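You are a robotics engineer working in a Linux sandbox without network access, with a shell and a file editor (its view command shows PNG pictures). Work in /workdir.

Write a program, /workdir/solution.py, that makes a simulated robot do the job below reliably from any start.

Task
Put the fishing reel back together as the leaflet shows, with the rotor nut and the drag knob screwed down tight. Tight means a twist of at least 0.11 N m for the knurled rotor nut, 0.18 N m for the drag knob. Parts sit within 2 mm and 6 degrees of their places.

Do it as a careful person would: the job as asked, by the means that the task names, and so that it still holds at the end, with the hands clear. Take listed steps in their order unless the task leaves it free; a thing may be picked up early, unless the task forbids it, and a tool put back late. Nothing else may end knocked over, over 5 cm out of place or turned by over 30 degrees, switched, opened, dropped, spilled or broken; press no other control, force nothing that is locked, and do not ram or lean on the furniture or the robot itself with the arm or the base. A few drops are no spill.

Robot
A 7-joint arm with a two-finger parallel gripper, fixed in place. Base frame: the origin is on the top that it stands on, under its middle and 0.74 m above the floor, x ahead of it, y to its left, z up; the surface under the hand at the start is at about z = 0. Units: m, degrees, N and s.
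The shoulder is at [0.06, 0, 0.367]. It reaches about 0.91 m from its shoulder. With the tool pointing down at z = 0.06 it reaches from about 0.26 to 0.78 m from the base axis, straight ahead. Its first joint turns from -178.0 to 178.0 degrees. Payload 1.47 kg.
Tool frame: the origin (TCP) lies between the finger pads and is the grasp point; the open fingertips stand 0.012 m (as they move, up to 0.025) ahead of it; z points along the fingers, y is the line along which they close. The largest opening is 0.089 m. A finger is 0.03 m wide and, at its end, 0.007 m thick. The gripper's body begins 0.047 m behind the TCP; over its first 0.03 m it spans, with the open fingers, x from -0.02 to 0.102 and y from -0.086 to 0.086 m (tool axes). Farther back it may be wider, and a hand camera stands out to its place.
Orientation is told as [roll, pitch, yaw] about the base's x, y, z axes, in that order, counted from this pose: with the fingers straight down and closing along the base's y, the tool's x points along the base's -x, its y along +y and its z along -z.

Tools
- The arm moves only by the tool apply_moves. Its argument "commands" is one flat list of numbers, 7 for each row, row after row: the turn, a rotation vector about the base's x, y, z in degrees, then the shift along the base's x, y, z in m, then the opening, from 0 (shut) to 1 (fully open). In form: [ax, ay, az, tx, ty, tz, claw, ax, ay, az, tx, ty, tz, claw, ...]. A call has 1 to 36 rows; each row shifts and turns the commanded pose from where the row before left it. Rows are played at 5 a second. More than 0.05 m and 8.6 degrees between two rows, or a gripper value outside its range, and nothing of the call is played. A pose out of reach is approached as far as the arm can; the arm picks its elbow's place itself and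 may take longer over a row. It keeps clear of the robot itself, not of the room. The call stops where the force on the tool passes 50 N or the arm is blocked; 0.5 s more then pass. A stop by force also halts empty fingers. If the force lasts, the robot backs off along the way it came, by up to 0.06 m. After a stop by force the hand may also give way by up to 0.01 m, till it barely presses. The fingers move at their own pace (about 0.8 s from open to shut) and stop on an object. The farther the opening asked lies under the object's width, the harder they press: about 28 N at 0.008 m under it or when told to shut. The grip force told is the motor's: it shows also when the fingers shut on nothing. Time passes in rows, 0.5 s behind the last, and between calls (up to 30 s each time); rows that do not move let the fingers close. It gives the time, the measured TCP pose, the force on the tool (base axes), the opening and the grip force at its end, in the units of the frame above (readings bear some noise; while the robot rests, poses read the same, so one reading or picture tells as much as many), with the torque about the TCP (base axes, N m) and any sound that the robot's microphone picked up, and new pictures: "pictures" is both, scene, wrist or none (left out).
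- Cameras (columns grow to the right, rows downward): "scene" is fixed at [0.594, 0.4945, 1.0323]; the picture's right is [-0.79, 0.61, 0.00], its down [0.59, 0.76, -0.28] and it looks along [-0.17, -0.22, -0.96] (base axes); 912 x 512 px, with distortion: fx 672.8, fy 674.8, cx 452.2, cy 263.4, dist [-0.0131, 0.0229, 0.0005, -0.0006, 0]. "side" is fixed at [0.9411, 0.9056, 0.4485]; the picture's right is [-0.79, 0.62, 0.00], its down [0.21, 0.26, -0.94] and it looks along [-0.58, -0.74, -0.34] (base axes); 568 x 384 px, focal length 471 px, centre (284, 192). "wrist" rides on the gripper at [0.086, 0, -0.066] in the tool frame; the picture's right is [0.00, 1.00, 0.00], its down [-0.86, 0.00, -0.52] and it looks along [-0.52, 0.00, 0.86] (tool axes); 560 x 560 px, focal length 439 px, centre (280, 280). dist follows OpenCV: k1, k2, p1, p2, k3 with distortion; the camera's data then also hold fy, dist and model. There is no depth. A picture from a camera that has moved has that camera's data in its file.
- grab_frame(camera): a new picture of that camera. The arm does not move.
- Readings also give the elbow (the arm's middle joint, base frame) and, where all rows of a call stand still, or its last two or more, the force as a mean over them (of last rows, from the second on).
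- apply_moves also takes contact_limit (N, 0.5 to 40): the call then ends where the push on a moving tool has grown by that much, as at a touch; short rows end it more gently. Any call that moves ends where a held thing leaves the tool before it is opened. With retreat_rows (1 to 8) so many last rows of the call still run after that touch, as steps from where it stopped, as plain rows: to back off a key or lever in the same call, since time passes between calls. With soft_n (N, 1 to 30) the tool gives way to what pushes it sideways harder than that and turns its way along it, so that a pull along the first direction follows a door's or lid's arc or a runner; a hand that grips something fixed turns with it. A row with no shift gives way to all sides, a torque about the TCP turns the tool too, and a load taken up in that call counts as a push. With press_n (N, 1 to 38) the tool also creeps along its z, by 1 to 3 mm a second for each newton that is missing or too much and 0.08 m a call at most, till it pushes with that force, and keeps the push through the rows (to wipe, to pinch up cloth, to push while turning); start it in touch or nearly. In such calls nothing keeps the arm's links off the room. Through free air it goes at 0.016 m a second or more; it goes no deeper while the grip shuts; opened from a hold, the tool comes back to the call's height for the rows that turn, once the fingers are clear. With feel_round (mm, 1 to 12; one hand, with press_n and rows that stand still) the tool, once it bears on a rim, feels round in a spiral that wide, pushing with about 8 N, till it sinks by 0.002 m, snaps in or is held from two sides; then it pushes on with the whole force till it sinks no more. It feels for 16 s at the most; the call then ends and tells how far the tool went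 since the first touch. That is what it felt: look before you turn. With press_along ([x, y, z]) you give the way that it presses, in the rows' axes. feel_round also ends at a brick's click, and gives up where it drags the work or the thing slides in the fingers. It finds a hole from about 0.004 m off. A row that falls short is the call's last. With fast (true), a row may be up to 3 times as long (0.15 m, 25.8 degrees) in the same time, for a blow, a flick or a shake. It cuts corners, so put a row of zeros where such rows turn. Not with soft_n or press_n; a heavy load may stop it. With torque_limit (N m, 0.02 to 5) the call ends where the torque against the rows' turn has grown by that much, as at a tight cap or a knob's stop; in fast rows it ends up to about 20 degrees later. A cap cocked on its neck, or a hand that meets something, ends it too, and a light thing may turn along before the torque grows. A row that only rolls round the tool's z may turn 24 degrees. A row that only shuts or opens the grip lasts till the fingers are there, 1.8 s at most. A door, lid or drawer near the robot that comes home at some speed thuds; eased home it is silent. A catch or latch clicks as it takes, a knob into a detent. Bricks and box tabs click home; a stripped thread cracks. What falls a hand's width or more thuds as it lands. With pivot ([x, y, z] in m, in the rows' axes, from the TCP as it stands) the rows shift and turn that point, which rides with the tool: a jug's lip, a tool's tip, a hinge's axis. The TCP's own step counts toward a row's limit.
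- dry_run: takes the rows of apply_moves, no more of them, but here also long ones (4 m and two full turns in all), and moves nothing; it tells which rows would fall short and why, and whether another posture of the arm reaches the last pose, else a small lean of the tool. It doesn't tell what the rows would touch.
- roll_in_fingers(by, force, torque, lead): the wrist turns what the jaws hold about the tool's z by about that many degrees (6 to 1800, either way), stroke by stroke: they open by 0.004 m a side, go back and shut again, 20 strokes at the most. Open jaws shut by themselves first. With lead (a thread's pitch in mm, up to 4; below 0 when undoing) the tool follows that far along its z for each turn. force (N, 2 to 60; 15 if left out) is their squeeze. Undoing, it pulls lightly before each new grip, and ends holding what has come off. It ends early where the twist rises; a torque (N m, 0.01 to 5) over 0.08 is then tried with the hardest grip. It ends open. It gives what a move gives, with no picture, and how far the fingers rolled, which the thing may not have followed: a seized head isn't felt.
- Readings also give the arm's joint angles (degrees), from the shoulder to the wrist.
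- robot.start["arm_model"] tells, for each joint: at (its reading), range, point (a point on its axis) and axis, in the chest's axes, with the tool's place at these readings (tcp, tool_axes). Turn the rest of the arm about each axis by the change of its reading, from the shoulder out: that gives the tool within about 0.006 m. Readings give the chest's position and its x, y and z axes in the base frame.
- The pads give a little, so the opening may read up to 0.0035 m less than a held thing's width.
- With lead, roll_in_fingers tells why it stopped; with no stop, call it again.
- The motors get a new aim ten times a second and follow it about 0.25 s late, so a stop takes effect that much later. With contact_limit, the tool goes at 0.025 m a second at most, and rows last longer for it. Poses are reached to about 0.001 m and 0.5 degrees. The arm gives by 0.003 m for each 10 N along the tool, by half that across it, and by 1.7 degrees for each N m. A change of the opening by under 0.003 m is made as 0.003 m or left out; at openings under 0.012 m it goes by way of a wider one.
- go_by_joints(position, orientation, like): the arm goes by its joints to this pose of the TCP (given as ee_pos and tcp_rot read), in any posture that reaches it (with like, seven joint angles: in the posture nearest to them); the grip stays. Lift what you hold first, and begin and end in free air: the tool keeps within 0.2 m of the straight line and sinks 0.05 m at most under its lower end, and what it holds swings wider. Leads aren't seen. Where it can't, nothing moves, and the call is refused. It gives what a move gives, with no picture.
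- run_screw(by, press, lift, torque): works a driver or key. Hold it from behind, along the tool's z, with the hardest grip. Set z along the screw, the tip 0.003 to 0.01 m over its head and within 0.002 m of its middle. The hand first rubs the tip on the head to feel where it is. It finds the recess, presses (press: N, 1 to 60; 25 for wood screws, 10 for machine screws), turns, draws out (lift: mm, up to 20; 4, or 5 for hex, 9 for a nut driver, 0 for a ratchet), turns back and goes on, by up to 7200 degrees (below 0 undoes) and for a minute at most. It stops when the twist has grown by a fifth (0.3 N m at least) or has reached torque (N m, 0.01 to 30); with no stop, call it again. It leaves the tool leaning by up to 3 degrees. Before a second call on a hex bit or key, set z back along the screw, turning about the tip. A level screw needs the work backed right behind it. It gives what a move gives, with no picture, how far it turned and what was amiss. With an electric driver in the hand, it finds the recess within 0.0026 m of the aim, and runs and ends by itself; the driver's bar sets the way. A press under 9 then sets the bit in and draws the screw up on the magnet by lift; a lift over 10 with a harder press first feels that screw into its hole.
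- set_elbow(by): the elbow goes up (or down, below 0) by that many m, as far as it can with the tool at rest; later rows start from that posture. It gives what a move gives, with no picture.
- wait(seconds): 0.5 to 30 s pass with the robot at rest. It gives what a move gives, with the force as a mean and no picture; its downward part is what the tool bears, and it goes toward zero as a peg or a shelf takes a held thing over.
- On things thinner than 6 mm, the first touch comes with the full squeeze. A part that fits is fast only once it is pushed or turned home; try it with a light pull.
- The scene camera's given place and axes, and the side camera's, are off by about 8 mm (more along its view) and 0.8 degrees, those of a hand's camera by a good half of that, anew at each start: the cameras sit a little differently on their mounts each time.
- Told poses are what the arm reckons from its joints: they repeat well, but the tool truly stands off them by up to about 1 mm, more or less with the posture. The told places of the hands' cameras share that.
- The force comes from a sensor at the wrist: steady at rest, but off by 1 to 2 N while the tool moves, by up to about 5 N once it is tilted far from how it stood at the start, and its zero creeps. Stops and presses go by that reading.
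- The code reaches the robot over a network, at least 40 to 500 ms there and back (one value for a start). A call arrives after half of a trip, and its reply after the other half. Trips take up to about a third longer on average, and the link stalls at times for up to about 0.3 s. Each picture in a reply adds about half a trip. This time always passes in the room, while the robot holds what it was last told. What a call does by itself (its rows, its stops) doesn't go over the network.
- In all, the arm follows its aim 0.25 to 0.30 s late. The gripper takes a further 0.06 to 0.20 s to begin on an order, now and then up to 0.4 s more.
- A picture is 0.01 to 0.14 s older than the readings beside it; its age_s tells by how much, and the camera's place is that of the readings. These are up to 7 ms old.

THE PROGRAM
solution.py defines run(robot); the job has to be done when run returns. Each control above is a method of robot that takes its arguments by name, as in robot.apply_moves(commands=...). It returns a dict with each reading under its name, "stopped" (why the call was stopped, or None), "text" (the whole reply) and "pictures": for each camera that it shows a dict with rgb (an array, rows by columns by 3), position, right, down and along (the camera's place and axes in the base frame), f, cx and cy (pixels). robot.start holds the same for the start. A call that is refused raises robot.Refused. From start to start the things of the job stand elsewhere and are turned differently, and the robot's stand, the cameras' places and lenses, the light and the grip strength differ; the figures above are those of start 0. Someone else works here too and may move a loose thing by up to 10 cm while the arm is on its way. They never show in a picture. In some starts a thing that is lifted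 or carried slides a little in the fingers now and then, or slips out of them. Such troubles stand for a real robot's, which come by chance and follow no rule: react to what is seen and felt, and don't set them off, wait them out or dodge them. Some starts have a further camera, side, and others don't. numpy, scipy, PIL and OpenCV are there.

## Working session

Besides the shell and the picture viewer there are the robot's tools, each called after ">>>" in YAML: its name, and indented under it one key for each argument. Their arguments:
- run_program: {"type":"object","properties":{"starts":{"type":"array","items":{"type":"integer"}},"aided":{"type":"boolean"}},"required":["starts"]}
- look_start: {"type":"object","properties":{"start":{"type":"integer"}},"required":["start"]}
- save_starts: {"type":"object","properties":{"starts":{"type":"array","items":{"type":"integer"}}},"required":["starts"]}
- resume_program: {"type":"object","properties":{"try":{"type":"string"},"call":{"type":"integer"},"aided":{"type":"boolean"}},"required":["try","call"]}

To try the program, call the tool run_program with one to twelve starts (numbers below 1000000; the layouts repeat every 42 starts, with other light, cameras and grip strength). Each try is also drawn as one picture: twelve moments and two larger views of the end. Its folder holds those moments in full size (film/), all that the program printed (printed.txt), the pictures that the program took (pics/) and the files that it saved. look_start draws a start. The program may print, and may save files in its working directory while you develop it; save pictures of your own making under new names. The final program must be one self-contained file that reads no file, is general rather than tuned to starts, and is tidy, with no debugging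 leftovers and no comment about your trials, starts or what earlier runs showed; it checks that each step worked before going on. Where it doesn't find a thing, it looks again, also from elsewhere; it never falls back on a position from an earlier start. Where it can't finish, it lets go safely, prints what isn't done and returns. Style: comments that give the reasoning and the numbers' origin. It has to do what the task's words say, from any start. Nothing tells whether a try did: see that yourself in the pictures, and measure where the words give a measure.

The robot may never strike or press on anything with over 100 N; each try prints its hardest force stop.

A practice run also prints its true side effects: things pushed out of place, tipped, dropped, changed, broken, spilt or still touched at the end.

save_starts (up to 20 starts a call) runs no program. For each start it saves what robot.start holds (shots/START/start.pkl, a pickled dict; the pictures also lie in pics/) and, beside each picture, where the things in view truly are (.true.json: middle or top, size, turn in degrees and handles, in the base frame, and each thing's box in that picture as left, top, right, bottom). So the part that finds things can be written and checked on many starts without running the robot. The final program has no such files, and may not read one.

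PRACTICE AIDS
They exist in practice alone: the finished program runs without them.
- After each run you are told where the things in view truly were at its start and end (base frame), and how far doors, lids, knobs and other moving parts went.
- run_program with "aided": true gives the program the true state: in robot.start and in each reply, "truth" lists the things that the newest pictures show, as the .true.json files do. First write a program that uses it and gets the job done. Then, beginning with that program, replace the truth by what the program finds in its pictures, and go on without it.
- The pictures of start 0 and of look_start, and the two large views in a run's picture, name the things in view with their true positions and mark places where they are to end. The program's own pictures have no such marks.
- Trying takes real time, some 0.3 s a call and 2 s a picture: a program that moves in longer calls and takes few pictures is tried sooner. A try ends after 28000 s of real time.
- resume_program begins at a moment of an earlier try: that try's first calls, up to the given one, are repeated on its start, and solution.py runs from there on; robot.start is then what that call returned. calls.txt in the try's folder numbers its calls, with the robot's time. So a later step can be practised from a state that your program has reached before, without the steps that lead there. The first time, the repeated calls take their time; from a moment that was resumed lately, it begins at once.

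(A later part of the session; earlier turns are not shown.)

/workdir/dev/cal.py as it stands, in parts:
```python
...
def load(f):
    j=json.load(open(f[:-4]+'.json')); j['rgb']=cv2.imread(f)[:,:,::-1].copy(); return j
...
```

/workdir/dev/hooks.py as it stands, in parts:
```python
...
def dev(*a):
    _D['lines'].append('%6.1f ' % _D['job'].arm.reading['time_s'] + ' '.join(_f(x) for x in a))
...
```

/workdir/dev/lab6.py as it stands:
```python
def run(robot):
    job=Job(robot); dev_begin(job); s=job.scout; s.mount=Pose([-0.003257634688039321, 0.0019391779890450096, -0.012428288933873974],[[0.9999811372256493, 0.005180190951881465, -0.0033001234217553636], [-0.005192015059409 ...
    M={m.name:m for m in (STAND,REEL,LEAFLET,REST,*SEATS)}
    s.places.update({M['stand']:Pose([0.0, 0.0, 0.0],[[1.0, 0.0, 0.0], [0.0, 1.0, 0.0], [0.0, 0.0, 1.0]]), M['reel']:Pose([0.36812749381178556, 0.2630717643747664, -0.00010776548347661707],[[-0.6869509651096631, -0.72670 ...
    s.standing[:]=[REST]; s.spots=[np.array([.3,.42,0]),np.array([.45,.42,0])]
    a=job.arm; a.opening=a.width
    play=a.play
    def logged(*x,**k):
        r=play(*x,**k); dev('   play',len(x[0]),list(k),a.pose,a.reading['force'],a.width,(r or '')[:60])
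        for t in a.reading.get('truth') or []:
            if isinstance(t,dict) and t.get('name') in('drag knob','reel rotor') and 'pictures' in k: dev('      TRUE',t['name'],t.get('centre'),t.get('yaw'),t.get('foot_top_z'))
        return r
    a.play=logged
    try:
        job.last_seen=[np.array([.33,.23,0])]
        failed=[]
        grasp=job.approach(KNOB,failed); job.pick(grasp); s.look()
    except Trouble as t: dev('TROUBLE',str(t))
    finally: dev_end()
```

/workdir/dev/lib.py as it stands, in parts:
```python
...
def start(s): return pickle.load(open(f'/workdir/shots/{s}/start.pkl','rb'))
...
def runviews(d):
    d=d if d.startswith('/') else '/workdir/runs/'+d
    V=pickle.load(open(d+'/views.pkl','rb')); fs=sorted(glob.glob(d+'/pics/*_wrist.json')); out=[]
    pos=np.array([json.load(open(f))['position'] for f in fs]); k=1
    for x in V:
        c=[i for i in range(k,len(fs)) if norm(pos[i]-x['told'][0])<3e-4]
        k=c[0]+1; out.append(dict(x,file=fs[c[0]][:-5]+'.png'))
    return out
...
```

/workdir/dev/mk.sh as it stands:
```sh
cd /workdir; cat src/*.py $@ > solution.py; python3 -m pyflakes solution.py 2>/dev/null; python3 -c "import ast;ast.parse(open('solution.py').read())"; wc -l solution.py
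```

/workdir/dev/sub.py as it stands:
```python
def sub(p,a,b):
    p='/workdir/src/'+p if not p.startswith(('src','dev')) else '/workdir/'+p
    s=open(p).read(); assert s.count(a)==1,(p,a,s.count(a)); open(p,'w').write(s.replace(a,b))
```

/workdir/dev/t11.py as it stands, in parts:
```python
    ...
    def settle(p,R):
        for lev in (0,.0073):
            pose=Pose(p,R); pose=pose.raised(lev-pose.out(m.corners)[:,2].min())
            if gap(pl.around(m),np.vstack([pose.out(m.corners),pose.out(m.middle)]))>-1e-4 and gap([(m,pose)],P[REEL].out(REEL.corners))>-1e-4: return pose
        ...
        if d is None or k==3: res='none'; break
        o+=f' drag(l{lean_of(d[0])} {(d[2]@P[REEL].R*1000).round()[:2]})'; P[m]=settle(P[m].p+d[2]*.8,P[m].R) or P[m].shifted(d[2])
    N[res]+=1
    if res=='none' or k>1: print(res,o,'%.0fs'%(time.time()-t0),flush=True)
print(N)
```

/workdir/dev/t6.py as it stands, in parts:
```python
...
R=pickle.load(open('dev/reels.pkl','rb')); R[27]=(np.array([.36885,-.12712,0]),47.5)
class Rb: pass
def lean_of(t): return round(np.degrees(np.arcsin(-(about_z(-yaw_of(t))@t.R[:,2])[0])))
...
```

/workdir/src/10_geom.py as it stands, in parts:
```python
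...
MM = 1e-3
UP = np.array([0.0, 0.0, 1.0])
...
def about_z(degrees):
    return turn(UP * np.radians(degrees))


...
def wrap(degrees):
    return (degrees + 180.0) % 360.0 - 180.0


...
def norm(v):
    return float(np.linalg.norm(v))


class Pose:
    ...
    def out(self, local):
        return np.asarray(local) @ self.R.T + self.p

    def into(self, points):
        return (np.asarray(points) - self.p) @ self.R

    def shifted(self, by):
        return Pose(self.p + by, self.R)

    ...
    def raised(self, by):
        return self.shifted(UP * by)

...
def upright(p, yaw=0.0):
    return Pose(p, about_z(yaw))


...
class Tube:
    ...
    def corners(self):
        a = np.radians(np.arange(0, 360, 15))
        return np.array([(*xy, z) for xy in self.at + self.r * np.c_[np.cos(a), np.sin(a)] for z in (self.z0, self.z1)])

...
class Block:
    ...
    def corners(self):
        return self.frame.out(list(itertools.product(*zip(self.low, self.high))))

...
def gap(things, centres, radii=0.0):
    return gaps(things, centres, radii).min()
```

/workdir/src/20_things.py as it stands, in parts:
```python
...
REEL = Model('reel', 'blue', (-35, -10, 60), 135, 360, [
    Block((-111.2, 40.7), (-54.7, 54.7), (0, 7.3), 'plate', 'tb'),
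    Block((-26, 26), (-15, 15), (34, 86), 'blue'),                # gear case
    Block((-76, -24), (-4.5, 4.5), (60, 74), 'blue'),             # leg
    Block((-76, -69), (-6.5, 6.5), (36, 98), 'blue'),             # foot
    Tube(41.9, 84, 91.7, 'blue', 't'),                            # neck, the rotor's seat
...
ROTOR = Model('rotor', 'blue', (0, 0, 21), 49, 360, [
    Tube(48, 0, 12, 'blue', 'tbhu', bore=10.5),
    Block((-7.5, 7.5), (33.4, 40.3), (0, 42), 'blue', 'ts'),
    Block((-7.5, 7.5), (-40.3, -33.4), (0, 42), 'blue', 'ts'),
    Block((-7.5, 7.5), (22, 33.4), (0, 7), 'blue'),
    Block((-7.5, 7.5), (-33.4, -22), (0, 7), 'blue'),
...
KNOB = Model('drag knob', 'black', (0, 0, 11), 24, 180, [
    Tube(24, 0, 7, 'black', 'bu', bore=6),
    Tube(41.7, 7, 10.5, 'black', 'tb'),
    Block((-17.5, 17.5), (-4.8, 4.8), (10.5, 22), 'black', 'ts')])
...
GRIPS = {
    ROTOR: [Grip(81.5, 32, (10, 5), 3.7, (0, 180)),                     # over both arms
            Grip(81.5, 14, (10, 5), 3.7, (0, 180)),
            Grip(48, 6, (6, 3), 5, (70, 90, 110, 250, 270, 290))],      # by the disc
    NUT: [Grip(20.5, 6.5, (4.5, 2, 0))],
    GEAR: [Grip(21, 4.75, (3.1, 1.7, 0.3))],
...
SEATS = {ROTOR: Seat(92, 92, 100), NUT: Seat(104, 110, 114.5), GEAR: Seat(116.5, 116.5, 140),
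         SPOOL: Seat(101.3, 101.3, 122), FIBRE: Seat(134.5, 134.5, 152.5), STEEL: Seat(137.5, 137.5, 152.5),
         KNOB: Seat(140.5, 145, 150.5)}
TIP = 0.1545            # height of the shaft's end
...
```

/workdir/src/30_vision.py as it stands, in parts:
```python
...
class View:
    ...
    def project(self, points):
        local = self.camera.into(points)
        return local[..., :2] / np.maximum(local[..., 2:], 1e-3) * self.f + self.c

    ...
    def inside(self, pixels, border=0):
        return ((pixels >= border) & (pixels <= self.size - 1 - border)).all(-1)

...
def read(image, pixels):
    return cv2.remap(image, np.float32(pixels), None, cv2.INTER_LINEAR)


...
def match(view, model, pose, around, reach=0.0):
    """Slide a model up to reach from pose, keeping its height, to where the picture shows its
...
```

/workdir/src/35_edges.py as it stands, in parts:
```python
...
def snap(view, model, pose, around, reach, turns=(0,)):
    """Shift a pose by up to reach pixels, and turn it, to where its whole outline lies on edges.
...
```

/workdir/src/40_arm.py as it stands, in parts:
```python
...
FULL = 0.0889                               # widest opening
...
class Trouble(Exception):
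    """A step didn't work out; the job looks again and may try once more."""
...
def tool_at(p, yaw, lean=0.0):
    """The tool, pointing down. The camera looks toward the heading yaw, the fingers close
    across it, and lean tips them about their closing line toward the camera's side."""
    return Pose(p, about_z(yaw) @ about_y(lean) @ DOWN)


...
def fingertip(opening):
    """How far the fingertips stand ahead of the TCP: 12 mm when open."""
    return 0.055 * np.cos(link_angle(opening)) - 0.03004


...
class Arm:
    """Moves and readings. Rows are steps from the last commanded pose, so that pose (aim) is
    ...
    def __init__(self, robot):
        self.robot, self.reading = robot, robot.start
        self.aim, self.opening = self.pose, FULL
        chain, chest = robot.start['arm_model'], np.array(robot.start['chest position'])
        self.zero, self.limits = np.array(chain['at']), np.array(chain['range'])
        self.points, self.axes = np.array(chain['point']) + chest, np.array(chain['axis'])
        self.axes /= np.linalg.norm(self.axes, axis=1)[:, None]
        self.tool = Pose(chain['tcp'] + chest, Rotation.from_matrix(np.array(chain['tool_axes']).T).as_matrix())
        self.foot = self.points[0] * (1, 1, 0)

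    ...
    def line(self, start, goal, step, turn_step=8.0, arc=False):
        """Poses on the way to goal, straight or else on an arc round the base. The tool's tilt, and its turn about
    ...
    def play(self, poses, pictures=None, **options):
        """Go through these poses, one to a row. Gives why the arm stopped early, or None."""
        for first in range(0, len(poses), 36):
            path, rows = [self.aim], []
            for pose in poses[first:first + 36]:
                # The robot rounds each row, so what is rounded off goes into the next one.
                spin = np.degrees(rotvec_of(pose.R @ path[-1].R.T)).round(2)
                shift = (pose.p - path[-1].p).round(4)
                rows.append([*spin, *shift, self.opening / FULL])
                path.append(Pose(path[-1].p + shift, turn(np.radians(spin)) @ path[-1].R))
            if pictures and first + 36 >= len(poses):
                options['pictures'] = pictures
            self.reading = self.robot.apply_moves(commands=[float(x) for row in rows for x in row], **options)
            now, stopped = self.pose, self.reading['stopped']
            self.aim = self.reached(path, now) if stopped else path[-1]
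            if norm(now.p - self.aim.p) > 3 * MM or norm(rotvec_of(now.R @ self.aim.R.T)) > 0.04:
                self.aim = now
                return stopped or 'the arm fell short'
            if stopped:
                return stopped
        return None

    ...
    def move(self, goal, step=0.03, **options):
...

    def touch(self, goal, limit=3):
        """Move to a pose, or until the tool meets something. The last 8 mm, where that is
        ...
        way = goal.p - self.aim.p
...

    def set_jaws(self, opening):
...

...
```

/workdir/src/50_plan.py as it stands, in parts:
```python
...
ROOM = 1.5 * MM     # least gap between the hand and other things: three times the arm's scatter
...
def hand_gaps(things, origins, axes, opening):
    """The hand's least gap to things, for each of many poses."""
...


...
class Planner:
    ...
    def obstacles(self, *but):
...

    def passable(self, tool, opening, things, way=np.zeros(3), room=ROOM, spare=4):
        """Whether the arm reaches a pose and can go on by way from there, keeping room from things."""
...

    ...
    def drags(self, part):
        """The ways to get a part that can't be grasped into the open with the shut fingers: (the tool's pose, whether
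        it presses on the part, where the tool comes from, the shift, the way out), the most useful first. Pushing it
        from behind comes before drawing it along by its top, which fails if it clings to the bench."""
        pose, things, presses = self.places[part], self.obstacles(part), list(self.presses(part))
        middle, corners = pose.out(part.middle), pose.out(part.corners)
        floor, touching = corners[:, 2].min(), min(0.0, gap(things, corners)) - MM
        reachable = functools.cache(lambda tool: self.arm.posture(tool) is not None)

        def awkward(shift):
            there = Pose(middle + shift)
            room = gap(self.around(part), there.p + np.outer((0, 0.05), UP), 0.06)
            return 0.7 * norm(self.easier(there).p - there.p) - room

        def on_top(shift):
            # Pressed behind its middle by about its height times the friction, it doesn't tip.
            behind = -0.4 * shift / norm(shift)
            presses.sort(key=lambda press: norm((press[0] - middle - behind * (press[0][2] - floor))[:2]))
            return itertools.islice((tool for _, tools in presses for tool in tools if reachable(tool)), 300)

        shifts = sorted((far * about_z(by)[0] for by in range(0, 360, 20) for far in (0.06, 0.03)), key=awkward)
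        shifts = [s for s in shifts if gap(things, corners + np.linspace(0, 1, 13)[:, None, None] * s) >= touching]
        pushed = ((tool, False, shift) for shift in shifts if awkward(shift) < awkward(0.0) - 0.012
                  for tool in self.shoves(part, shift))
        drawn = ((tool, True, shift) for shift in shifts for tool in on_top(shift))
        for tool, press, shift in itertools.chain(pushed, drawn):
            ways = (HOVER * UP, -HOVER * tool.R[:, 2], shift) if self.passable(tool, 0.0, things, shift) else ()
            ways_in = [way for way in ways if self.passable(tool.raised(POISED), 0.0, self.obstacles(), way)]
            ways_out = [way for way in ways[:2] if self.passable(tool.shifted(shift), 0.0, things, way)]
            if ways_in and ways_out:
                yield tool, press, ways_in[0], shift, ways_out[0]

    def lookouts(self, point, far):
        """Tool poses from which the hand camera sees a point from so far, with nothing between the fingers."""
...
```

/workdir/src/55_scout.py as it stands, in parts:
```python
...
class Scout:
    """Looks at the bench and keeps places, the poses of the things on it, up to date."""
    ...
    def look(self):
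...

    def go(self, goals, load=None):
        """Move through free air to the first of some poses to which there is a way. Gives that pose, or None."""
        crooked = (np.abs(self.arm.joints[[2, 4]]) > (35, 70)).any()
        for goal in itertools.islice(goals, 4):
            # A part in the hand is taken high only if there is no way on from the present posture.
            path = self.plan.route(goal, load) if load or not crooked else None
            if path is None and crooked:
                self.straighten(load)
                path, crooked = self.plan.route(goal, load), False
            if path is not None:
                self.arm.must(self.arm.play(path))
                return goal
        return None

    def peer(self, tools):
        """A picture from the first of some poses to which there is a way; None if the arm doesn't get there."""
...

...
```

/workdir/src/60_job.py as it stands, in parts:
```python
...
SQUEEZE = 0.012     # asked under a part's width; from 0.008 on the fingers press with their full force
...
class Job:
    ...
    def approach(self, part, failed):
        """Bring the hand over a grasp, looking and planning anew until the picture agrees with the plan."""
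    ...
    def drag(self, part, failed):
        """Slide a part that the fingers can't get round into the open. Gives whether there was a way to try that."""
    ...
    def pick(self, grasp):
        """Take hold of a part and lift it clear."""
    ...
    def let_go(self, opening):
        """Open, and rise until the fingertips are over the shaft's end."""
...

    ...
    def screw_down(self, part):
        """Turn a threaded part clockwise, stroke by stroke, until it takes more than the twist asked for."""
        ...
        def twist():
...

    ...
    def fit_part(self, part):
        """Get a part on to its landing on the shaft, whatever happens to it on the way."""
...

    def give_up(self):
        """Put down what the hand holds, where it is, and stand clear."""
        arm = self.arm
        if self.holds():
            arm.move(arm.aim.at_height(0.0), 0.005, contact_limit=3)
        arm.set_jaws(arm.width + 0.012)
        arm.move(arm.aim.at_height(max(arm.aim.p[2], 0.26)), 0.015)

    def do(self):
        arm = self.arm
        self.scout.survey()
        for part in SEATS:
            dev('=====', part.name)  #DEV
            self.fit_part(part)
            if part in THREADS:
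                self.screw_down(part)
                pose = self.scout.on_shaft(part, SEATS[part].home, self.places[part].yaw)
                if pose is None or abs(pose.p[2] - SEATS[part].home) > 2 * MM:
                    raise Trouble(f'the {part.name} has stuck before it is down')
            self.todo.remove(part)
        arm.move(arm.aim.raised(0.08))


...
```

```bash
cd /workdir && python3 - <<'E'
exec(open('dev/sub.py').read())
sub('50_plan.py','''        floor, touching = corners[:, 2].min(), min(0.0, gap(things, corners)) - MM
        reachable''','''        floor = corners[:, 2].min()
        corners[:, 2] = np.maximum(corners[:, 2], floor + 3 * MM)       # so that they meet the side of a low step
        touching = min(0.0, gap(things, corners)) - MM
        reachable''')
sub('50_plan.py','''if awkward(shift) < awkward(0.0) - 0.012
''','''if awkward(shift) < awkward(0.0)
''')
s=open('dev/t11.py').read()
s=s.replace("o+=f' drag(l{lean_of(d[0])} {(d[2]@P[REEL].R*1000).round()[:2]})'; P[m]=settle(P[m].p+d[2]*.8,P[m].R) or P[m].shifted(d[2])","o+=f' {\"draw\" if d[1] else \"PUSH\"}(l{lean_of(d[0])} {(d[3]@P[REEL].R*1000).round()[:2]})'; P[m]=settle(P[m].p+d[3]*.8,P[m].R) or P[m].shifted(d[3])").replace("res=='none' or k>1","res!='grasp'")
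open('dev/t11.py','w').write(s)
E
python3 dev/t11.py 1 400 > /tmp/a.txt 2>&1 & cd /workdir; python3 dev/t11.py 2 400 > /tmp/b.txt 2>&1; wait; cat /tmp/a.txt /tmp/b.txt; sh dev/mk.sh dev/hooks.py dev/lab6.py
```

```text
drag 3 rotor [-99. -52.  28.] tilt 0 PUSH(l-16 [ 43. -42.]) 6s
drag 15 fibre washer [-140.    6.    1.] tilt 0 draw(l48 [ 4. 60.]) 10s
none 33 rotor nut [-23.   2.  13.] tilt 0 17s
drag 33 fibre washer [69. -6.  1.] tilt 0 draw(l-24 [60. -3.]) 10s
drag 27 spool [10. 67. 22.] tilt 0 draw(l-32 [ 53. -28.]) 34s
none 6 click gear [ 27. -69.  11.] tilt 90 5s
drag 13 spool [-55.  50.  22.] tilt 0 draw(l8 [-10.  59.]) 28s
drag 7 fibre washer [-56. -17.   9.] tilt 0 draw(l-40 [  0. -60.]) 9s
drag 5 fibre washer [-3. 75.  1.] tilt 0 draw(l-24 [-24.  55.]) 9s
none 32 click gear [25. -3. 18.] tilt 90 5s
drag 35 steel washer [-20. -42.   9.] tilt 0 draw(l48 [-45. -40.]) 16s
none 41 rotor nut [ 13. -31.  18.] tilt 90 6s
none 6 steel washer [ 29. -49.   9.] tilt 0 12s
drag 35 fibre washer [-127.   22.    1.] tilt 0 draw(l-24 [-56. -22.]) 9s
drag 40 rotor [-15. -95.  31.] tilt 92 PUSH(l32 [ 17. -58.]) 4s
none 27 rotor nut [-16.  17.  18.] tilt 90 6s
none 40 steel washer [-54.  13.   9.] tilt 0 10s
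none 6 fibre washer [-30.   9.   9.] tilt 0 9s
drag 17 steel washer [78.  3.  1.] tilt 0 draw(l-16 [57. 18.]) 9s
drag 18 rotor nut [-40.  29.  13.] tilt 0 draw(l40 [-30.  -3.]) draw(l40 [-58.  16.]) 18s
none 29 drag knob [-80.  47.  11.] tilt 180 PUSH(l32 [ 25. -17.]) draw(l40 [-60.  -7.]) PUSH(l24 [-12. -28.]) 58s
{'grasp': 59, 'drag': 12, 'none': 9}
drag 8 fibre washer [-112.  -15.    9.] tilt 0 draw(l-24 [-41. -44.]) 13s
none 15 click gear [-64.   2.  11.] tilt 0 16s
drag 25 click gear [-37.  -3.  11.] tilt 0 draw(l48 [-11. -59.]) 20s
drag 0 steel washer [  3. -47.   9.] tilt 0 draw(l56 [-10. -59.]) 14s
none 12 rotor nut [19. -7. 18.] tilt 90 6s
drag 0 rotor nut [-42.  21.  13.] tilt 0 draw(l48 [10. 59.]) 9s
none 30 click gear [ 35. -70.   4.] tilt 0 12s
drag 31 click gear [-69.  61.   4.] tilt 0 draw(l-16 [ 9. 59.]) 11s
drag 33 drag knob [-43. -12.  11.] tilt 180 draw(l40 [  8. -59.]) draw(l40 [  8. -59.]) 42s
drag 14 steel washer [-34. -58.   9.] tilt 0 draw(l-24 [ -3. -60.]) 13s
none 30 fibre washer [15. 10.  9.] tilt 0 14s
drag 15 steel washer [ 54. -35.   1.] tilt 0 draw(l-32 [60.  7.]) 9s
drag 14 steel washer [62. 35.  2.] tilt 0 draw(l-24 [60.  7.]) 9s
none 30 rotor [ 14. -66.  24.] tilt 119 draw(l0 [ 26. -14.]) PUSH(l8 [ 9. 29.]) draw(l0 [18. 24.]) 20s
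drag 41 steel washer [-36. -48.   9.] tilt 0 draw(l40 [ 55. -24.]) draw(l-32 [-34. -50.]) 32s
drag 19 steel washer [11. 40.  9.] tilt 0 draw(l-40 [-4. 60.]) 13s
{'grasp': 61, 'drag': 11, 'none': 5}
2032 solution.py
```

>>> resume_program:
  try: "054_start250"
  call: 205
  aided: true

```text
start 250: the program ran to its end; ended at 726 s after 25 calls; force stops 0; side effects: reel knob is still touched; picture: runs/057_start250/film.png
truly, at the start (base frame, m): reel rotor middle [0.45, 0.439, 0.021], turned -21.0 degrees; click gear middle [0.565, 0.173, 0.004], turned 141.0 degrees; reel spool middle [0.287, 0.405, 0.023], turned 37.0 degrees; fiber drag washer middle [0.608, 0.461, 0.02], turned -128.0 degrees; steel drag washer middle [0.64, 0.502, 0.02], turned -128.0 degrees; knurled rotor nut middle [0.259, 0.086, 0.006], turned 89.0 degrees; drag knob middle [0.275, 0.183, 0.011], turned -143.0 degrees
truly, at the end (base frame, m): reel rotor middle [0.367, 0.271, 0.113], turned -169.0 degrees; reel spool middle [0.368, 0.263, 0.124], turned 19.0 degrees; steel drag washer middle [0.368, 0.263, 0.139], turned -67.0 degrees; drag knob middle [0.298, 0.214, 0.066], turned 101.0 degrees; leaflet middle [0.685, 0.091, 0.133], turned -136.0 degrees; washer rest middle [0.623, 0.481, 0.009], turned -127.0 degrees
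```

```bash
cd /workdir && grep -v -e 'play 1 ' runs/057_start250/log.txt | cut -c1-210 | tail -n 42
```

```text
 637.9       TRUE reel rotor [0.363 0.269 0.113] -137 [0.092 0.135]
 637.9       TRUE drag knob [0.309 0.225 0.012] 76 [-0.001 0.024]
 637.9 LOOK 2 <322.7 173.7 176.7 y-257.9 lean 0.4> [10 -15 26 160 11 34 104]
 637.9 examined drag knob 2 0.7732 <309.7 225.8 -0.1 y-102.6> [309.7 225.8 10.94]
 637.9 plan drag knob <309.7 225.8 0.0 y-102.6> None
 637.9 drag drag knob <324.5 258.0 33.9 y-230.0 lean 64.0> False [-0.06355 0.07574 0.04822] [-0.02298 -0.01928 0] [0 0 0.11]
 663.7    play 12 [] <261.2 333.6 88.2 y-229.7 lean 64.2> [-1.3 0.3 -0.3] 0 
 664.9    play 2 [] <261.2 334.0 88.8 y-229.7 lean 64.1> [-1.2 0.5 0] 0 
 671.0    play 26 [contact_limit] <324.9 257.9 40.8 y-229.8 lean 64.0> [-1.1 0.4 0.5] 0 
 672.9    play 5 [contact_limit] <324.8 258.2 34.8 y-229.9 lean 64.0> [-1.3 0.7 0.1] 0 
 675.8    play 11 [contact_limit] <301.9 238.5 34.4 y-229.8 lean 64.0> [-1 0.6 0.3] 0 
 675.8 dragged <301.9 238.5 34.4 y-229.8 lean 64.0> [-1 0.6 0.3] None
 678.2    play 8 [] <301.5 238.3 144.4 y-229.8 lean 64.0> [-1.1 0.5 0.4] 0 
 678.2 hunt drag knob [293.6 212.3 1.016e-15] 0.32
 685.4    play 27 [] <293.4 216.1 223.2 y-77.6 lean 19.9> [-1.3 0.4 0.4] 0.0888 
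 686.4       TRUE reel rotor [0.367 0.271 0.113] -169 [0.092 0.135]
 686.4       TRUE drag knob [0.298 0.212 0.011] 101 [0 0.022]
 686.4 LOOK 3 <293.4 216.1 223.1 y-77.5 lean 19.9> [62 -29 -31 164 7 35 -74]
 695.6    play 11 [] <277.6 219.6 126.1 y-18.2 lean 0.3> [-1.3 -0.1 0.4] 0.0888 
 696.5       TRUE reel rotor [0.367 0.271 0.113] -169 [0.092 0.135]
 696.5       TRUE drag knob [0.298 0.212 0.011] 101 [0 0.022]
 696.5 LOOK 4 <277.8 219.9 126.5 y-18.3 lean 0.2> [75 -4 -31 162 -5 22 -113]
 704.0    play 28 [] <285.9 216.5 194.3 y-197.2 lean 19.8> [-0.9 0.2 0.6] 0.0888 
 705.0       TRUE reel rotor [0.367 0.271 0.113] -169 [0.092 0.135]
 705.0       TRUE drag knob [0.298 0.212 0.011] 101 [0 0.022]
 705.0 LOOK 5 <285.8 216.4 194.1 y-197.1 lean 19.8> [41 -21 11 165 -28 32 93]
 705.0 examined drag knob 2 0.8642 <298.3 212.3 -1.2 y-80.1 tilt 1.5> [298.2 212.5 9.805]
 705.0 plan drag knob <298.3 212.3 0.3 y-80.1 tilt 1.5> <287.3 213.8 26.1 y-185.1 lean 1.3> 0 [0.001994 0.02244 0.9997] True False
 713.5    play 6 [] <287.7 216.7 136.6 y-184.8 lean 1.1> [-0.9 0.1 0.8] 0.0507 
 714.5       TRUE reel rotor [0.367 0.271 0.113] -169 [0.092 0.135]
 714.5       TRUE drag knob [0.298 0.212 0.011] 101 [0 0.022]
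 714.5 LOOK 6 <287.6 216.6 136.7 y-184.8 lean 1.1> [49 -5 -5 160 -3 25 51]
 721.1    play 24 [contact_limit] <287.5 213.6 26.6 y-184.8 lean 1.1> [-1.5 0.1 0.4] 0.0507 
 721.1 down drag knob None <287.5 213.6 26.6 y-184.8 lean 1.1> <287.3 213.8 26.1 y-185.1 lean 1.3> [-1.5 0.1 0.4]
 722.7    play 2 [] <287.4 214.5 27.0 y-184.8 lean 1.0> [-1.3 -0.3 1.2] 0.0405 
 722.7 gripped 0.0405 28.3 [-1.3 -0.3 1.2]
 724.8    play 6 [] <287.4 215.1 81.9 y-184.8 lean 1.0> [-0.9 0 0.5] 0.0405 
 725.8       TRUE reel rotor [0.367 0.271 0.113] -169 [0.092 0.135]
 725.8       TRUE drag knob [0.298 0.214 0.066] 101 [0.055 0.077]
 725.8 LOOK 7 <287.4 214.9 81.6 y-184.8 lean 1.1> [48 8 -4 160 -1 12 49]
 725.8 END real 102.8 cpu 42.35
NoneType: None
```

```bash
cd /workdir && cat > dev/t22.py <<'E'
exec(open('/workdir/dev/t18.py').read())
t=tool_at((0,0,0),-229.8,64); R=[(ROTOR,P[ROTOR])]
pts=[(261.2,334,88.8),(324.9,257.9,40.8),(324.8,258.2,34.8),(301.9,238.5,34.4),(301.5,238.3,144.4)]
for A,B in zip(pts,pts[1:]): print((hand_gaps(R,np.linspace(A,B,14)*MM,t.R,0.0)*1000).round(1))
print('opening there',[round(float(hand_gaps(R,np.array(pts[-1])*MM,t.R,o))*1000,1) for o in np.linspace(0,FULL,7)])
E
python3 dev/t22.py; grep -n "^def snap" -A32 src/35_edges.py; grep -n "^def merit" -A22 src/35_edges.py; grep -n "^def measure" -A22 src/35_edges.py
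```

```text
[30.  30.  30.  30.  30.  30.  30.  30.  30.  30.  30.  28.3 21.2 14.1]
[14.1 13.8 13.5 13.2 12.9 12.6 12.3 12.  11.7 11.5 11.2 10.9 10.7 10.4]
[10.4 11.5 12.6 13.7 14.8 16.  17.2 18.6 20.  21.5 23.1 24.8 26.5 28.2]
[28.2 30.  30.  25.4 21.3 19.  14.9 13.9 13.9 13.9 13.5 11.4 12.6 13.7]
opening there [13.7, 7.1, 2.6, -3.7, -3.4, -2.7, -0.4]
31:def snap(view, model, pose, around, reach, turns=(0,)):
32-    """Shift a pose by up to reach pixels, and turn it, to where its whole outline lies on edges.
33-    Gives (score, pose)."""
34-    middle = pose.out(model.middle)
35-    shifts, offsets = square_grid(reach, 2 * reach + 1), np.arange(-1.5 * reach, 1.5 * reach + 0.1, 0.5)
36-    best = (0.0, pose)
37-    for by in turns:
38-        turned = pose.turned(about_z(by), model.middle)
39-        _, pixels, normals = outline(view, model, turned, around)
40-        if len(pixels) < 8:
41-            continue
42-        strength = np.tanh(ndimage.maximum_filter1d(contrast(view, pixels, normals, offsets), 3) / 6)
43-        column = np.rint(2 * (normals @ shifts.T - offsets[0])).astype(int)
44-        score = np.take_along_axis(strength, column, 1).mean(0) - 0.002 * np.linalg.norm(shifts, axis=1)
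45-        if score.max() > best[0]:
46-            moved = view.on_level(view.project(middle) + shifts[score.argmax()], middle[2])
47-            best = (score.max(), turned.shifted(moved - middle))
48-    return best
49-
50-
51-def edge_pairs(view, model, pose, around, reach):
52-    """Pair the model's edge points (own frame) with the picture's edges within reach pixels.
53-    Gives the points, the pixels, the edges' normals and the pairs' weights."""
54-    points, pixels, normals = outline(view, model, pose, around)
55-    if not len(points):
56-        return points, pixels, normals, np.zeros(0)
57-    offsets = np.arange(-reach - 0.5, reach + 0.6, 0.5)
58-    strength = contrast(view, pixels, normals, offsets)
59-    before, here, after = strength[:, :-2], strength[:, 1:-1], strength[:, 2:]
60-    peaks = here * ((here >= before) & (here > after))
61-    pick = np.arange(len(points)), np.argmax(np.sqrt(peaks) * np.exp(-(offsets[1:-1] / reach) ** 2), axis=1)
62-    between = np.clip(0.5 * (before - after)[pick] / ((before - 2 * here + after)[pick] - 1e-6), -1, 1)
63-    found = pixels + (offsets[1:-1][pick[1]] + 0.5 * between)[:, None] * normals
106:def merit(views, model, pose, around, share):
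107-    """How sure a fit is: the mean of the colours' score and the share of edges met. A thing
108-    that is there gives 0.7 to 1, a shadow or another thing 0.55 at most."""
109-    return (np.mean([match(view, model, pose, around)[0] for view in views]) + share) / 2
110-
111-
112-def measure(view, model, pose, around, reach):
113-    """Shift and turn a thing, on its level, to where one picture shows it: (merit, pose).
114-    Glare can fool the colours, so the edges are also tried from the given pose."""
115-    period, found = model.period_at(pose), []
116-    turns = np.arange(-90, 90, 4) if period == 180 else np.arange(-6, 7, 2) if period else (0,)
117-    for start in (pose, best_match(view, model, pose, around, reach, swing=12)[1]):
118-        start = snap(view, model, start, around, 6, turns)[1]
119-        fitted, share, _ = fit([view], model, start, around, (4, 4, 0, 0, 0, 4 * bool(period)))
120-        found.append((merit([view], model, fitted, around, share), fitted))
121-    return max(found, key=lambda m: m[0])
122-
123-
124-def locate(views, model, guess, around):
125-    """The pose of a fallen thing from pictures taken from different sides: (merit, pose).
126-    It lies as the guess has it, or else leans on something, at any height."""
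127-    starts = [measure(view, model, guess, around, 0.015)[1] for view in views]
128-    play = (5, 5, 0.3, 0, 0, 6 * bool(model.period_at(guess)))
112:def measure(view, model, pose, around, reach):
113-    """Shift and turn a thing, on its level, to where one picture shows it: (merit, pose).
114-    Glare can fool the colours, so the edges are also tried from the given pose."""
115-    period, found = model.period_at(pose), []
116-    turns = np.arange(-90, 90, 4) if period == 180 else np.arange(-6, 7, 2) if period else (0,)
117-    for start in (pose, best_match(view, model, pose, around, reach, swing=12)[1]):
118-        start = snap(view, model, start, around, 6, turns)[1]
119-        fitted, share, _ = fit([view], model, start, around, (4, 4, 0, 0, 0, 4 * bool(period)))
120-        found.append((merit([view], model, fitted, around, share), fitted))
121-    return max(found, key=lambda m: m[0])
122-
123-
124-def locate(views, model, guess, around):
125-    """The pose of a fallen thing from pictures taken from different sides: (merit, pose).
126-    It lies as the guess has it, or else leans on something, at any height."""
127-    starts = [measure(view, model, guess, around, 0.015)[1] for view in views]
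128-    play = (5, 5, 0.3, 0, 0, 6 * bool(model.period_at(guess)))
129-    pose, share, _ = fit(views, model, starts[-1], around, play, starts=starts)
130-    found = [(merit(views, model, pose, around, share), pose)]
131-    snaps = [snap(view, model, Pose(start.p, pose.R), around, 4) for view, start in zip(views, starts)]
132-    for step, axis in itertools.product((14, 7), np.eye(3)):
133-        tipped = [[snap(view, model, start.turned(turn(axis * np.radians(by)), model.middle), around, 4)
134-                   for view, (_, start) in zip(views, snaps)] for by in (-step, step)]
```

```bash
cd /workdir && python3 - <<'E'
exec(open('dev/sub.py').read())
sub('40_arm.py','''        self.aim, self.opening = self.pose, FULL
''','''        self.aim = self.pose
        self.opening = self.last_opening = FULL     # the one that the next move asks for, and that the last one did
''')
sub('40_arm.py','''            now, stopped = self.pose, self.reading['stopped']
''','''            now, stopped, self.last_opening = self.pose, self.reading['stopped'], self.opening
''')
sub('55_scout.py','''    def go(self, goals, load=None):
        """Move through free air to the first of some poses to which there is a way. Gives that pose, or None."""
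''','''    def make_room(self):
        """Empty fingers open or shut as the hand sets off. If they would meet something, it first backs away."""
        arm, things = self.arm, self.plan.obstacles()
        openings = np.linspace(arm.last_opening, arm.opening, 7)
        for far, way in itertools.product(np.arange(0, 0.15, 0.02), (UP, -arm.aim.R[:, 2])):
            if min(hand_gaps(things, arm.aim.p + far * way, arm.aim.R, opening) for opening in openings) < 3 * ROOM:
                continue
            if far == 0:
                return
            if self.plan.passable(arm.aim, arm.width, things, far * way, room=0.0):
                arm.opening = openings[0]
                arm.move(arm.aim.shifted(far * way), 0.015)
                arm.opening = openings[-1]
                dev('made room', far, way)  #DEV
                return

    def go(self, goals, load=None):
        """Move through free air to the first of some poses to which there is a way. Gives that pose, or None."""
        if load is None:
            self.make_room()
''')
open('src/55_scout.py','a').write('''
    def rotor_turn(self, view):
        """How far a picture shows the mounted rotor to be turned from its place."""
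        home, around = self.places[ROTOR], self.plan.around(ROTOR)

        def score(by):
            pose = upright(home.p, self.places[REEL].yaw + by)
            return snap(view, ROTOR, pose, around, 1)[0] + match(view, ROTOR, pose, around)[0]

        return max(range(-90, 91), key=score)
''')
E
cat > dev/t23.py <<'E'
exec(open('/workdir/dev/t6.py').read().split("if __name__")[0])
rb=Rb(); rb.start=start(0); a=Arm(rb)
def turn_of(x):
    v=load(x); s=Scout(a); s.places.update(v.places); t=time.time(); return s.rotor_turn(v), round(wrap(v.places[ROTOR].yaw-v.places[REEL].yaw),1), round(time.time()-t,1)
for d in sorted(glob.glob('runs/053*')+glob.glob('runs/046*')+glob.glob('runs/041*')): print(d[5:],turn_of(runviews(d[5:])[-1]),flush=True)
for d in ('057_start250',): print([turn_of(x)[0] for x in runviews(d)])
E
python3 dev/t23.py 2>&1 | sed 's/np.float64//g' | paste - - -
```

```text
041_start202 (-90, -0.9, 0.4)	041_start210 (50, -1.3, 2.0)	041_start211 (-3, -0.7, 1.9)
041_start213 (-26, -0.8, 1.9)	041_start214 (-42, -1.4, 1.8)	041_start215 (-1, -1.4, 1.9)
041_start217 (-66, -1.5, 1.9)	041_start218 (68, -0.3, 1.9)	041_start244 (-90, -0.4, 0.4)
041_start286 (-70, -0.0, 1.9)	041_start328 (-90, -0.8, 0.5)	041_start370 (-70, -0.5, 1.9)
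046_start202 (4, -0.5, 1.8)	046_start219 (-27, -0.7, 1.9)	046_start220 (-1, -0.3, 1.9)
046_start221 (0, -1.6, 2.0)	046_start222 (-4, -2.1, 1.9)	046_start223 (0, -1.4, 1.9)
046_start224 (3, -0.6, 2.0)	046_start225 (-21, -1.2, 2.0)	046_start226 (0, -0.9, 1.9)
046_start227 (-90, -0.2, 1.7)	046_start244 (-2, -0.4, 1.8)	046_start328 (21, -1.1, 1.9)
053_start227 (25, -0.1, 1.9)	053_start228 (1, -1.1, 1.9)	053_start229 (0, 0.4, 1.9)
053_start230 (0, 0.3, 1.9)	053_start231 (0, -0.7, 1.9)	053_start232 (36, -1.4, 1.9)
053_start233 (0, -0.3, 2.0)	053_start234 (6, -1.5, 2.0)	053_start235 (1, -0.3, 1.9)
053_start236 (0, -1.0, 1.5)	053_start237 (-71, -0.4, 1.9)	053_start238 (64, 0.2, 1.9)
Traceback (most recent call last):	  File "/workdir/dev/t23.py", line 6, in <module>	    for d in ('057_start250',): print([turn_of(x)[0] for x in runviews(d)])
```

```bash
cd /workdir && sed -i "s/for f in fs\]); k=1/for f in fs]); k=int(fs[0].endswith('000_wrist.json'))/" dev/lib.py && cat > dev/t23.py <<'E'
exec(open('/workdir/dev/t6.py').read().split("if __name__")[0])
rb=Rb(); rb.start=start(0); a=Arm(rb); out=[]
for d in sorted(glob.glob('runs/05[367]*')+glob.glob('runs/04[016]*')+glob.glob('runs/039*')):
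    for x in runviews(d[5:]):
        pl=x['places']
        if 'rotor' not in pl or pl['rotor'][0][2]<.09 or x['width']<.08: continue
        v=load(x); e=v.places[ROTOR].into(v.camera.p); off=np.degrees(np.arctan2(norm(e[:2]),e[2]-.04))
        if off>25 or not v.inside(v.project(v.places[ROTOR].out(ROTOR.corners)),0).all(): continue
        s=Scout(a); s.places.update(v.places); ar=s.plan.around(ROTOR); B=np.arange(-90,91)
        P=[upright(v.places[ROTOR].p,v.places[REEL].yaw+b) for b in B]
        A=np.array([snap(v,ROTOR,p,ar,1)[0] for p in P]); M=np.array([match(v,ROTOR,p,ar)[0] for p in P]); S=A+M; k=S.argmax()
        print(d[5:],'off %.0f far %.2f'%(off,e[2]-.04),sum(p[0][2]>.08 for p in pl.values()),'edge',B[A.argmax()],'col',B[M.argmax()],'sum',B[k],'%.2f vs %.2f'%(S[k],S[abs(B-B[k])>10].max()),flush=True)
E
python3 dev/t23.py
```

```text
040_start199 off 17 far 0.19 2 edge 2 col 2 sum 2 1.66 vs 1.36
040_start199 off 16 far 0.19 2 edge 2 col 1 sum 2 1.66 vs 1.36
040_start200 off 19 far 0.17 6 edge -1 col 1 sum -1 1.37 vs 1.06
041_start211 off 18 far 0.17 2 edge -1 col 0 sum 0 1.72 vs 1.41
056_start250 off 17 far 0.19 6 edge 0 col 1 sum 0 1.47 vs 1.03
056_start250 off 18 far 0.19 6 edge 1 col 1 sum 1 1.39 vs 1.09
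056_start250 off 19 far 0.19 6 edge -1 col 7 sum -1 1.41 vs 1.09
056_start250 off 19 far 0.19 6 edge -1 col -3 sum -1 1.40 vs 1.09
056_start250 off 19 far 0.19 6 edge -1 col 6 sum -1 1.43 vs 1.10
056_start250 off 19 far 0.19 6 edge -1 col -3 sum -1 1.39 vs 1.04
056_start250 off 16 far 0.16 6 edge -2 col -90 sum -11 1.06 vs 0.91
057_start250 off 17 far 0.19 6 edge 0 col 1 sum 0 1.49 vs 1.04
```

```bash
cd /workdir && python3 - <<'E'
exec(open('dev/sub.py').read())
s=open('src/55_scout.py').read(); s=s[:s.index('    def rotor_turn(')]+'''    def rotor_turn(self):
        """Look from above how far the mounted rotor is turned from its place."""
        reel, around = self.places[REEL], self.plan.around(ROTOR)
        view = self.peer(self.plan.lookouts(reel.p + UP * TIP, 0.19)) or self.look()
        return max(range(-90, 91),
                   key=lambda by: snap(view, ROTOR, upright(self.places[ROTOR].p, reel.yaw + by), around, 1)[0])
'''
open('src/55_scout.py','w').write(s)
sub('60_job.py','''    def give_up(self):''','''    def square_rotor(self):
        """Under its nut the rotor can still be turned by a brush of the hand. If it is off by
        more than the 2 or 3 degrees that the picture may err, turn it back by its arms."""
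        arm, grip, reel = self.arm, GRIPS[ROTOR][0], self.places[REEL]
        height = SEATS[ROTOR].home + grip.level - grip.bites[1] + fingertip(grip.width)
        square = min((tool_at(reel.p + UP * height, reel.yaw + yaw) for yaw in grip.yaws),
                     key=lambda tool: abs(arm.twist(tool)))
        arm.opening = FULL
        for _ in range(4):
            by = self.scout.rotor_turn()
            dev('rotor turned by', by)  #DEV
            if abs(by) <= 3:
                return
            turned = square.turned(about_z(by), (0, 0, 0))
            if self.scout.go([turned.raised(0.07)]):
                if not arm.touch(turned):
                    arm.set_jaws(grip.width - SQUEEZE)
                    arm.play(arm.line(arm.aim, square, 0.01, 2))
                    dev('squared', arm.pose, arm.width, arm.reading['force'], arm.reading['torque'])  #DEV
                self.let_go(FULL)
        self.todo.append(ROTOR)
        raise Trouble('the rotor is turned out of its place')

    def give_up(self):''')
sub('60_job.py','''            self.todo.remove(part)
        arm.move(arm.aim.raised(0.08))''','''            self.todo.remove(part)
        self.square_rotor()
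        arm.move(arm.aim.raised(0.05))''')
s=open('dev/lab6.py').read()
s=s.replace("grasp=job.approach(KNOB,failed); job.pick(grasp); s.look()","job.fit_part(KNOB); job.screw_down(KNOB); job.square_rotor(); s.look()").replace("a.opening=a.width","a.opening=a.last_opening=a.width")
open('dev/lab6.py','w').write(s)
E
sh dev/mk.sh dev/hooks.py dev/lab6.py; cat runs/057_start250/calls.txt | tail -26 | tr '\n' ';'
```

```text
2082 solution.py
205 613.2 s apply_moves;206 619.9 s apply_moves;207 620.8 s apply_moves;208 628.3 s apply_moves;209 629.3 s apply_moves;210 637.0 s apply_moves;211 637.9 s apply_moves;212 663.7 s apply_moves;213 664.9 s apply_moves;214 671.0 s apply_moves;215 672.9 s apply_moves;216 675.8 s apply_moves;217 678.2 s apply_moves;218 685.4 s apply_moves;219 686.4 s apply_moves;220 695.6 s apply_moves;221 696.5 s apply_moves;222 704.0 s apply_moves;223 705.0 s apply_moves;224 713.5 s apply_moves;225 714.5 s apply_moves;226 715.5 s apply_moves;227 721.1 s apply_moves;228 722.7 s apply_moves;229 724.8 s apply_moves;230 725.8 s apply_moves;
```

>>> resume_program:
  try: "057_start250"
  call: 219
  aided: true

```text
start 250: the program ran to its end; ended at 1014 s after 155 calls; force stops 0; side effects: none; picture: runs/058_start250/film.png
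truly, at the start (base frame, m): reel rotor middle [0.45, 0.439, 0.021], turned -21.0 degrees; click gear middle [0.565, 0.173, 0.004], turned 141.0 degrees; reel spool middle [0.287, 0.405, 0.023], turned 37.0 degrees; fiber drag washer middle [0.608, 0.461, 0.02], turned -128.0 degrees; steel drag washer middle [0.64, 0.502, 0.02], turned -128.0 degrees; knurled rotor nut middle [0.259, 0.086, 0.006], turned 89.0 degrees; drag knob middle [0.275, 0.183, 0.011], turned -143.0 degrees
truly, at the end (base frame, m): reel rotor middle [0.363, 0.269, 0.113], turned -137.0 degrees; reel spool middle [0.368, 0.263, 0.124], turned 178.0 degrees; drag knob middle [0.368, 0.263, 0.152], turned -15.0 degrees; leaflet middle [0.685, 0.091, 0.133], turned -136.0 degrees; washer rest middle [0.623, 0.481, 0.009], turned -127.0 degrees
```

>>> resume_program:
  try: "054_start250"
  call: 205
  aided: true

```text
start 250: the program ran to its end; ended at 1000 s after 167 calls; force stops 0; side effects: none; picture: runs/059_start250/film.png
truly, at the start (base frame, m): reel rotor middle [0.45, 0.439, 0.021], turned -21.0 degrees; click gear middle [0.565, 0.173, 0.004], turned 141.0 degrees; reel spool middle [0.287, 0.405, 0.023], turned 37.0 degrees; fiber drag washer middle [0.608, 0.461, 0.02], turned -128.0 degrees; steel drag washer middle [0.64, 0.502, 0.02], turned -128.0 degrees; knurled rotor nut middle [0.259, 0.086, 0.006], turned 89.0 degrees; drag knob middle [0.275, 0.183, 0.011], turned -143.0 degrees
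truly, at the end (base frame, m): reel rotor middle [0.363, 0.269, 0.113], turned -137.0 degrees; reel spool middle [0.368, 0.263, 0.124], turned 179.0 degrees; drag knob middle [0.368, 0.263, 0.152], turned 59.0 degrees; leaflet middle [0.685, 0.091, 0.133], turned -136.0 degrees; washer rest middle [0.623, 0.481, 0.009], turned -127.0 degrees
```

```bash
cd /workdir && for d in runs/058* runs/059*; do echo "## $d"; grep -e 'rotor turned' -e squared -e 'made room' -e ' held [rd]' -e ' drag ' -e dragged -e TROUBLE -e Error $d/log.txt | grep -v -e TRUE -e examined -e hunt | cut -c1-200; grep 'TRUE reel rotor' $d/log.txt | awk '{print $8}' | uniq -c | tr '\n' ';'; echo; done; sed -n '/ held drag/,$p' runs/058*/log.txt | grep -v TRUE | cut -c1-170
```

```text
## runs/058_start250
 714.0 plan drag knob <298.2 212.4 0.0 y101.0> <287.2 213.1 25.8 y-184.0 lean 0.0> 0 [-0 -0 1] True False
 736.1 down drag knob None <287.0 213.5 25.9 y-184.1 lean 0.3> <287.2 213.1 25.8 y-184.0 lean 0.0> [-1.1 -0.2 0.4]
 744.8 in hand drag knob 0 -> [-0.2 -0 -0.1] [0 -0 -0.1]
 748.7 slid drag knob 5 stopped in row 4: the force on the tool changed by as much as was asked; the commanded pose now lies on the row's line, as far along as the  <368.3 263.1 151.2 y148.4> <368.1 2
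 750.1 slid drag knob 10 None <368.1 263.3 145.2 y148.4> <368.1 263.1 144.9 y148.4> [-2.8 -0.4 3.1] 0.0405
 754.0 on shaft drag knob [0.87 0.63 0.47 0.42] 0.6988 0.8721 <368.3 263.5 144.8 y151.3>
 980.5 held drag knob 0.8115 0.1397
 988.4 rotor turned by -32
1004.2 squared <368.0 263.6 134.5 y-226.3 lean 0.1> 0.0825 [-0.6 -0.1 0.7] [-0.02 -0.08 -0.02]
1012.2 rotor turned by 0
      7 -169;      2 -137;
## runs/059_start250
 645.5 plan drag knob <309.7 225.7 0.0 y-104.4> None
 645.5 drag drag knob <324.5 257.9 33.9 y-230.0 lean 64.0> False [-0.06355 0.07574 0.04822] [-0.02298 -0.01928 0] [0 0 0.11]
 685.3 dragged <301.2 238.5 34.5 y-229.8 lean 63.9> [-1.1 0.5 0.5] None
 689.2 made room 0.04 [0 0 1]
 721.9 plan drag knob <295.6 209.9 0.0 y-92.6> <295.3 204.9 25.8 y87.4 lean 0.0> 0 [-0 -0 1] True False
 740.8 down drag knob None <295.3 205.1 25.7 y87.4 lean 0.0> <295.3 204.9 25.8 y87.4 lean 0.0> [-1.3 -0.1 0.6]
 750.9 in hand drag knob 0 -> [0.3 0.2 0.1] [0 0 -0.4]
 755.3 slid drag knob 5 stopped in row 5: the force on the tool changed by as much as was asked; the commanded pose now lies on the row's line, as far along as the  <368.3 263.3 145.1 y43.6> <368.1 26
 759.0 on shaft drag knob [0.9 0.77 0.62 0.4] 0.6004 0.9 <368.1 263.3 145.2 y42.8>
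 991.9 held drag knob 0.8936 0.1397
 998.6 rotor turned by 0
     11 -137;
 980.5 held drag knob 0.8115 0.1397
 982.3    play 2 [] <368.6 264.1 177.4 y-199.9 lean 0.1> [-0.7 0 0.6] 0.0471 
 983.5    play 2 [] <368.1 263.9 199.7 y-199.9 lean 0.1> [-0.6 0.4 0.2] 0.0471 
 987.4    play 12 [] <351.5 249.2 249.5 y-139.1 lean 20.1> [-0.9 -0.1 0.2] 0.0885 
 988.4    play 1 [pictures] <351.7 249.3 249.6 y-139.2 lean 20.0> [-0.9 -0.1 0.2] 0.0885 
 988.4 LOOK 6 <351.7 249.3 249.6 y-139.2 lean 20.0> [33 -22 8 160 7 22 -6]
 988.4 rotor turned by -32
 994.1    play 20 [] <368.8 263.7 204.4 y-258.5 lean 0.1> [-0.7 0.2 0.4] 0.0885 
 998.4    play 18 [contact_limit] <368.3 264.2 134.1 y-258.5 lean 0.1> [-0.6 0.2 0.4] 0.0885 
1000.0    play 2 [] <368.3 263.8 134.5 y-258.5 lean 0.1> [-2.1 0.4 2.1] 0.0825 
1004.2    play 17 [] <368.0 263.6 134.5 y-226.3 lean 0.1> [-0.6 -0.1 0.7] 0.0825 
1004.2 squared <368.0 263.6 134.5 y-226.3 lean 0.1> 0.0825 [-0.6 -0.1 0.7] [-0.02 -0.08 -0.02]
1005.5    play 2 [] <368.0 263.6 134.4 y-226.3 lean 0.1> [-0.6 0.1 0.5] 0.0888 
1007.3    play 5 [] <367.5 263.9 188.9 y-226.3 lean 0.1> [-0.9 0.2 0.3] 0.0888 
1011.2    play 15 [] <351.4 249.8 249.3 y-139.2 lean 20.2> [-0.9 0.2 0.5] 0.0888 
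1012.2    play 1 [pictures] <351.5 250.0 249.4 y-139.3 lean 20.2> [-0.9 0.1 0.5] 0.0888 
1012.2 LOOK 7 <351.5 250.0 249.4 y-139.3 lean 20.2> [26 -22 16 159 14 22 -10]
1012.2 rotor turned by 0
1013.9    play 1 [pictures] <351.5 250.0 249.4 y-139.3 lean 20.2> [-0.9 0.2 0.5] 0.0888 
1013.9 LOOK 8 <351.5 250.0 249.4 y-139.3 lean 20.2> [26 -22 16 159 14 22 -10]
1013.9 END real 516.3 cpu 19.49
NoneType: None
```

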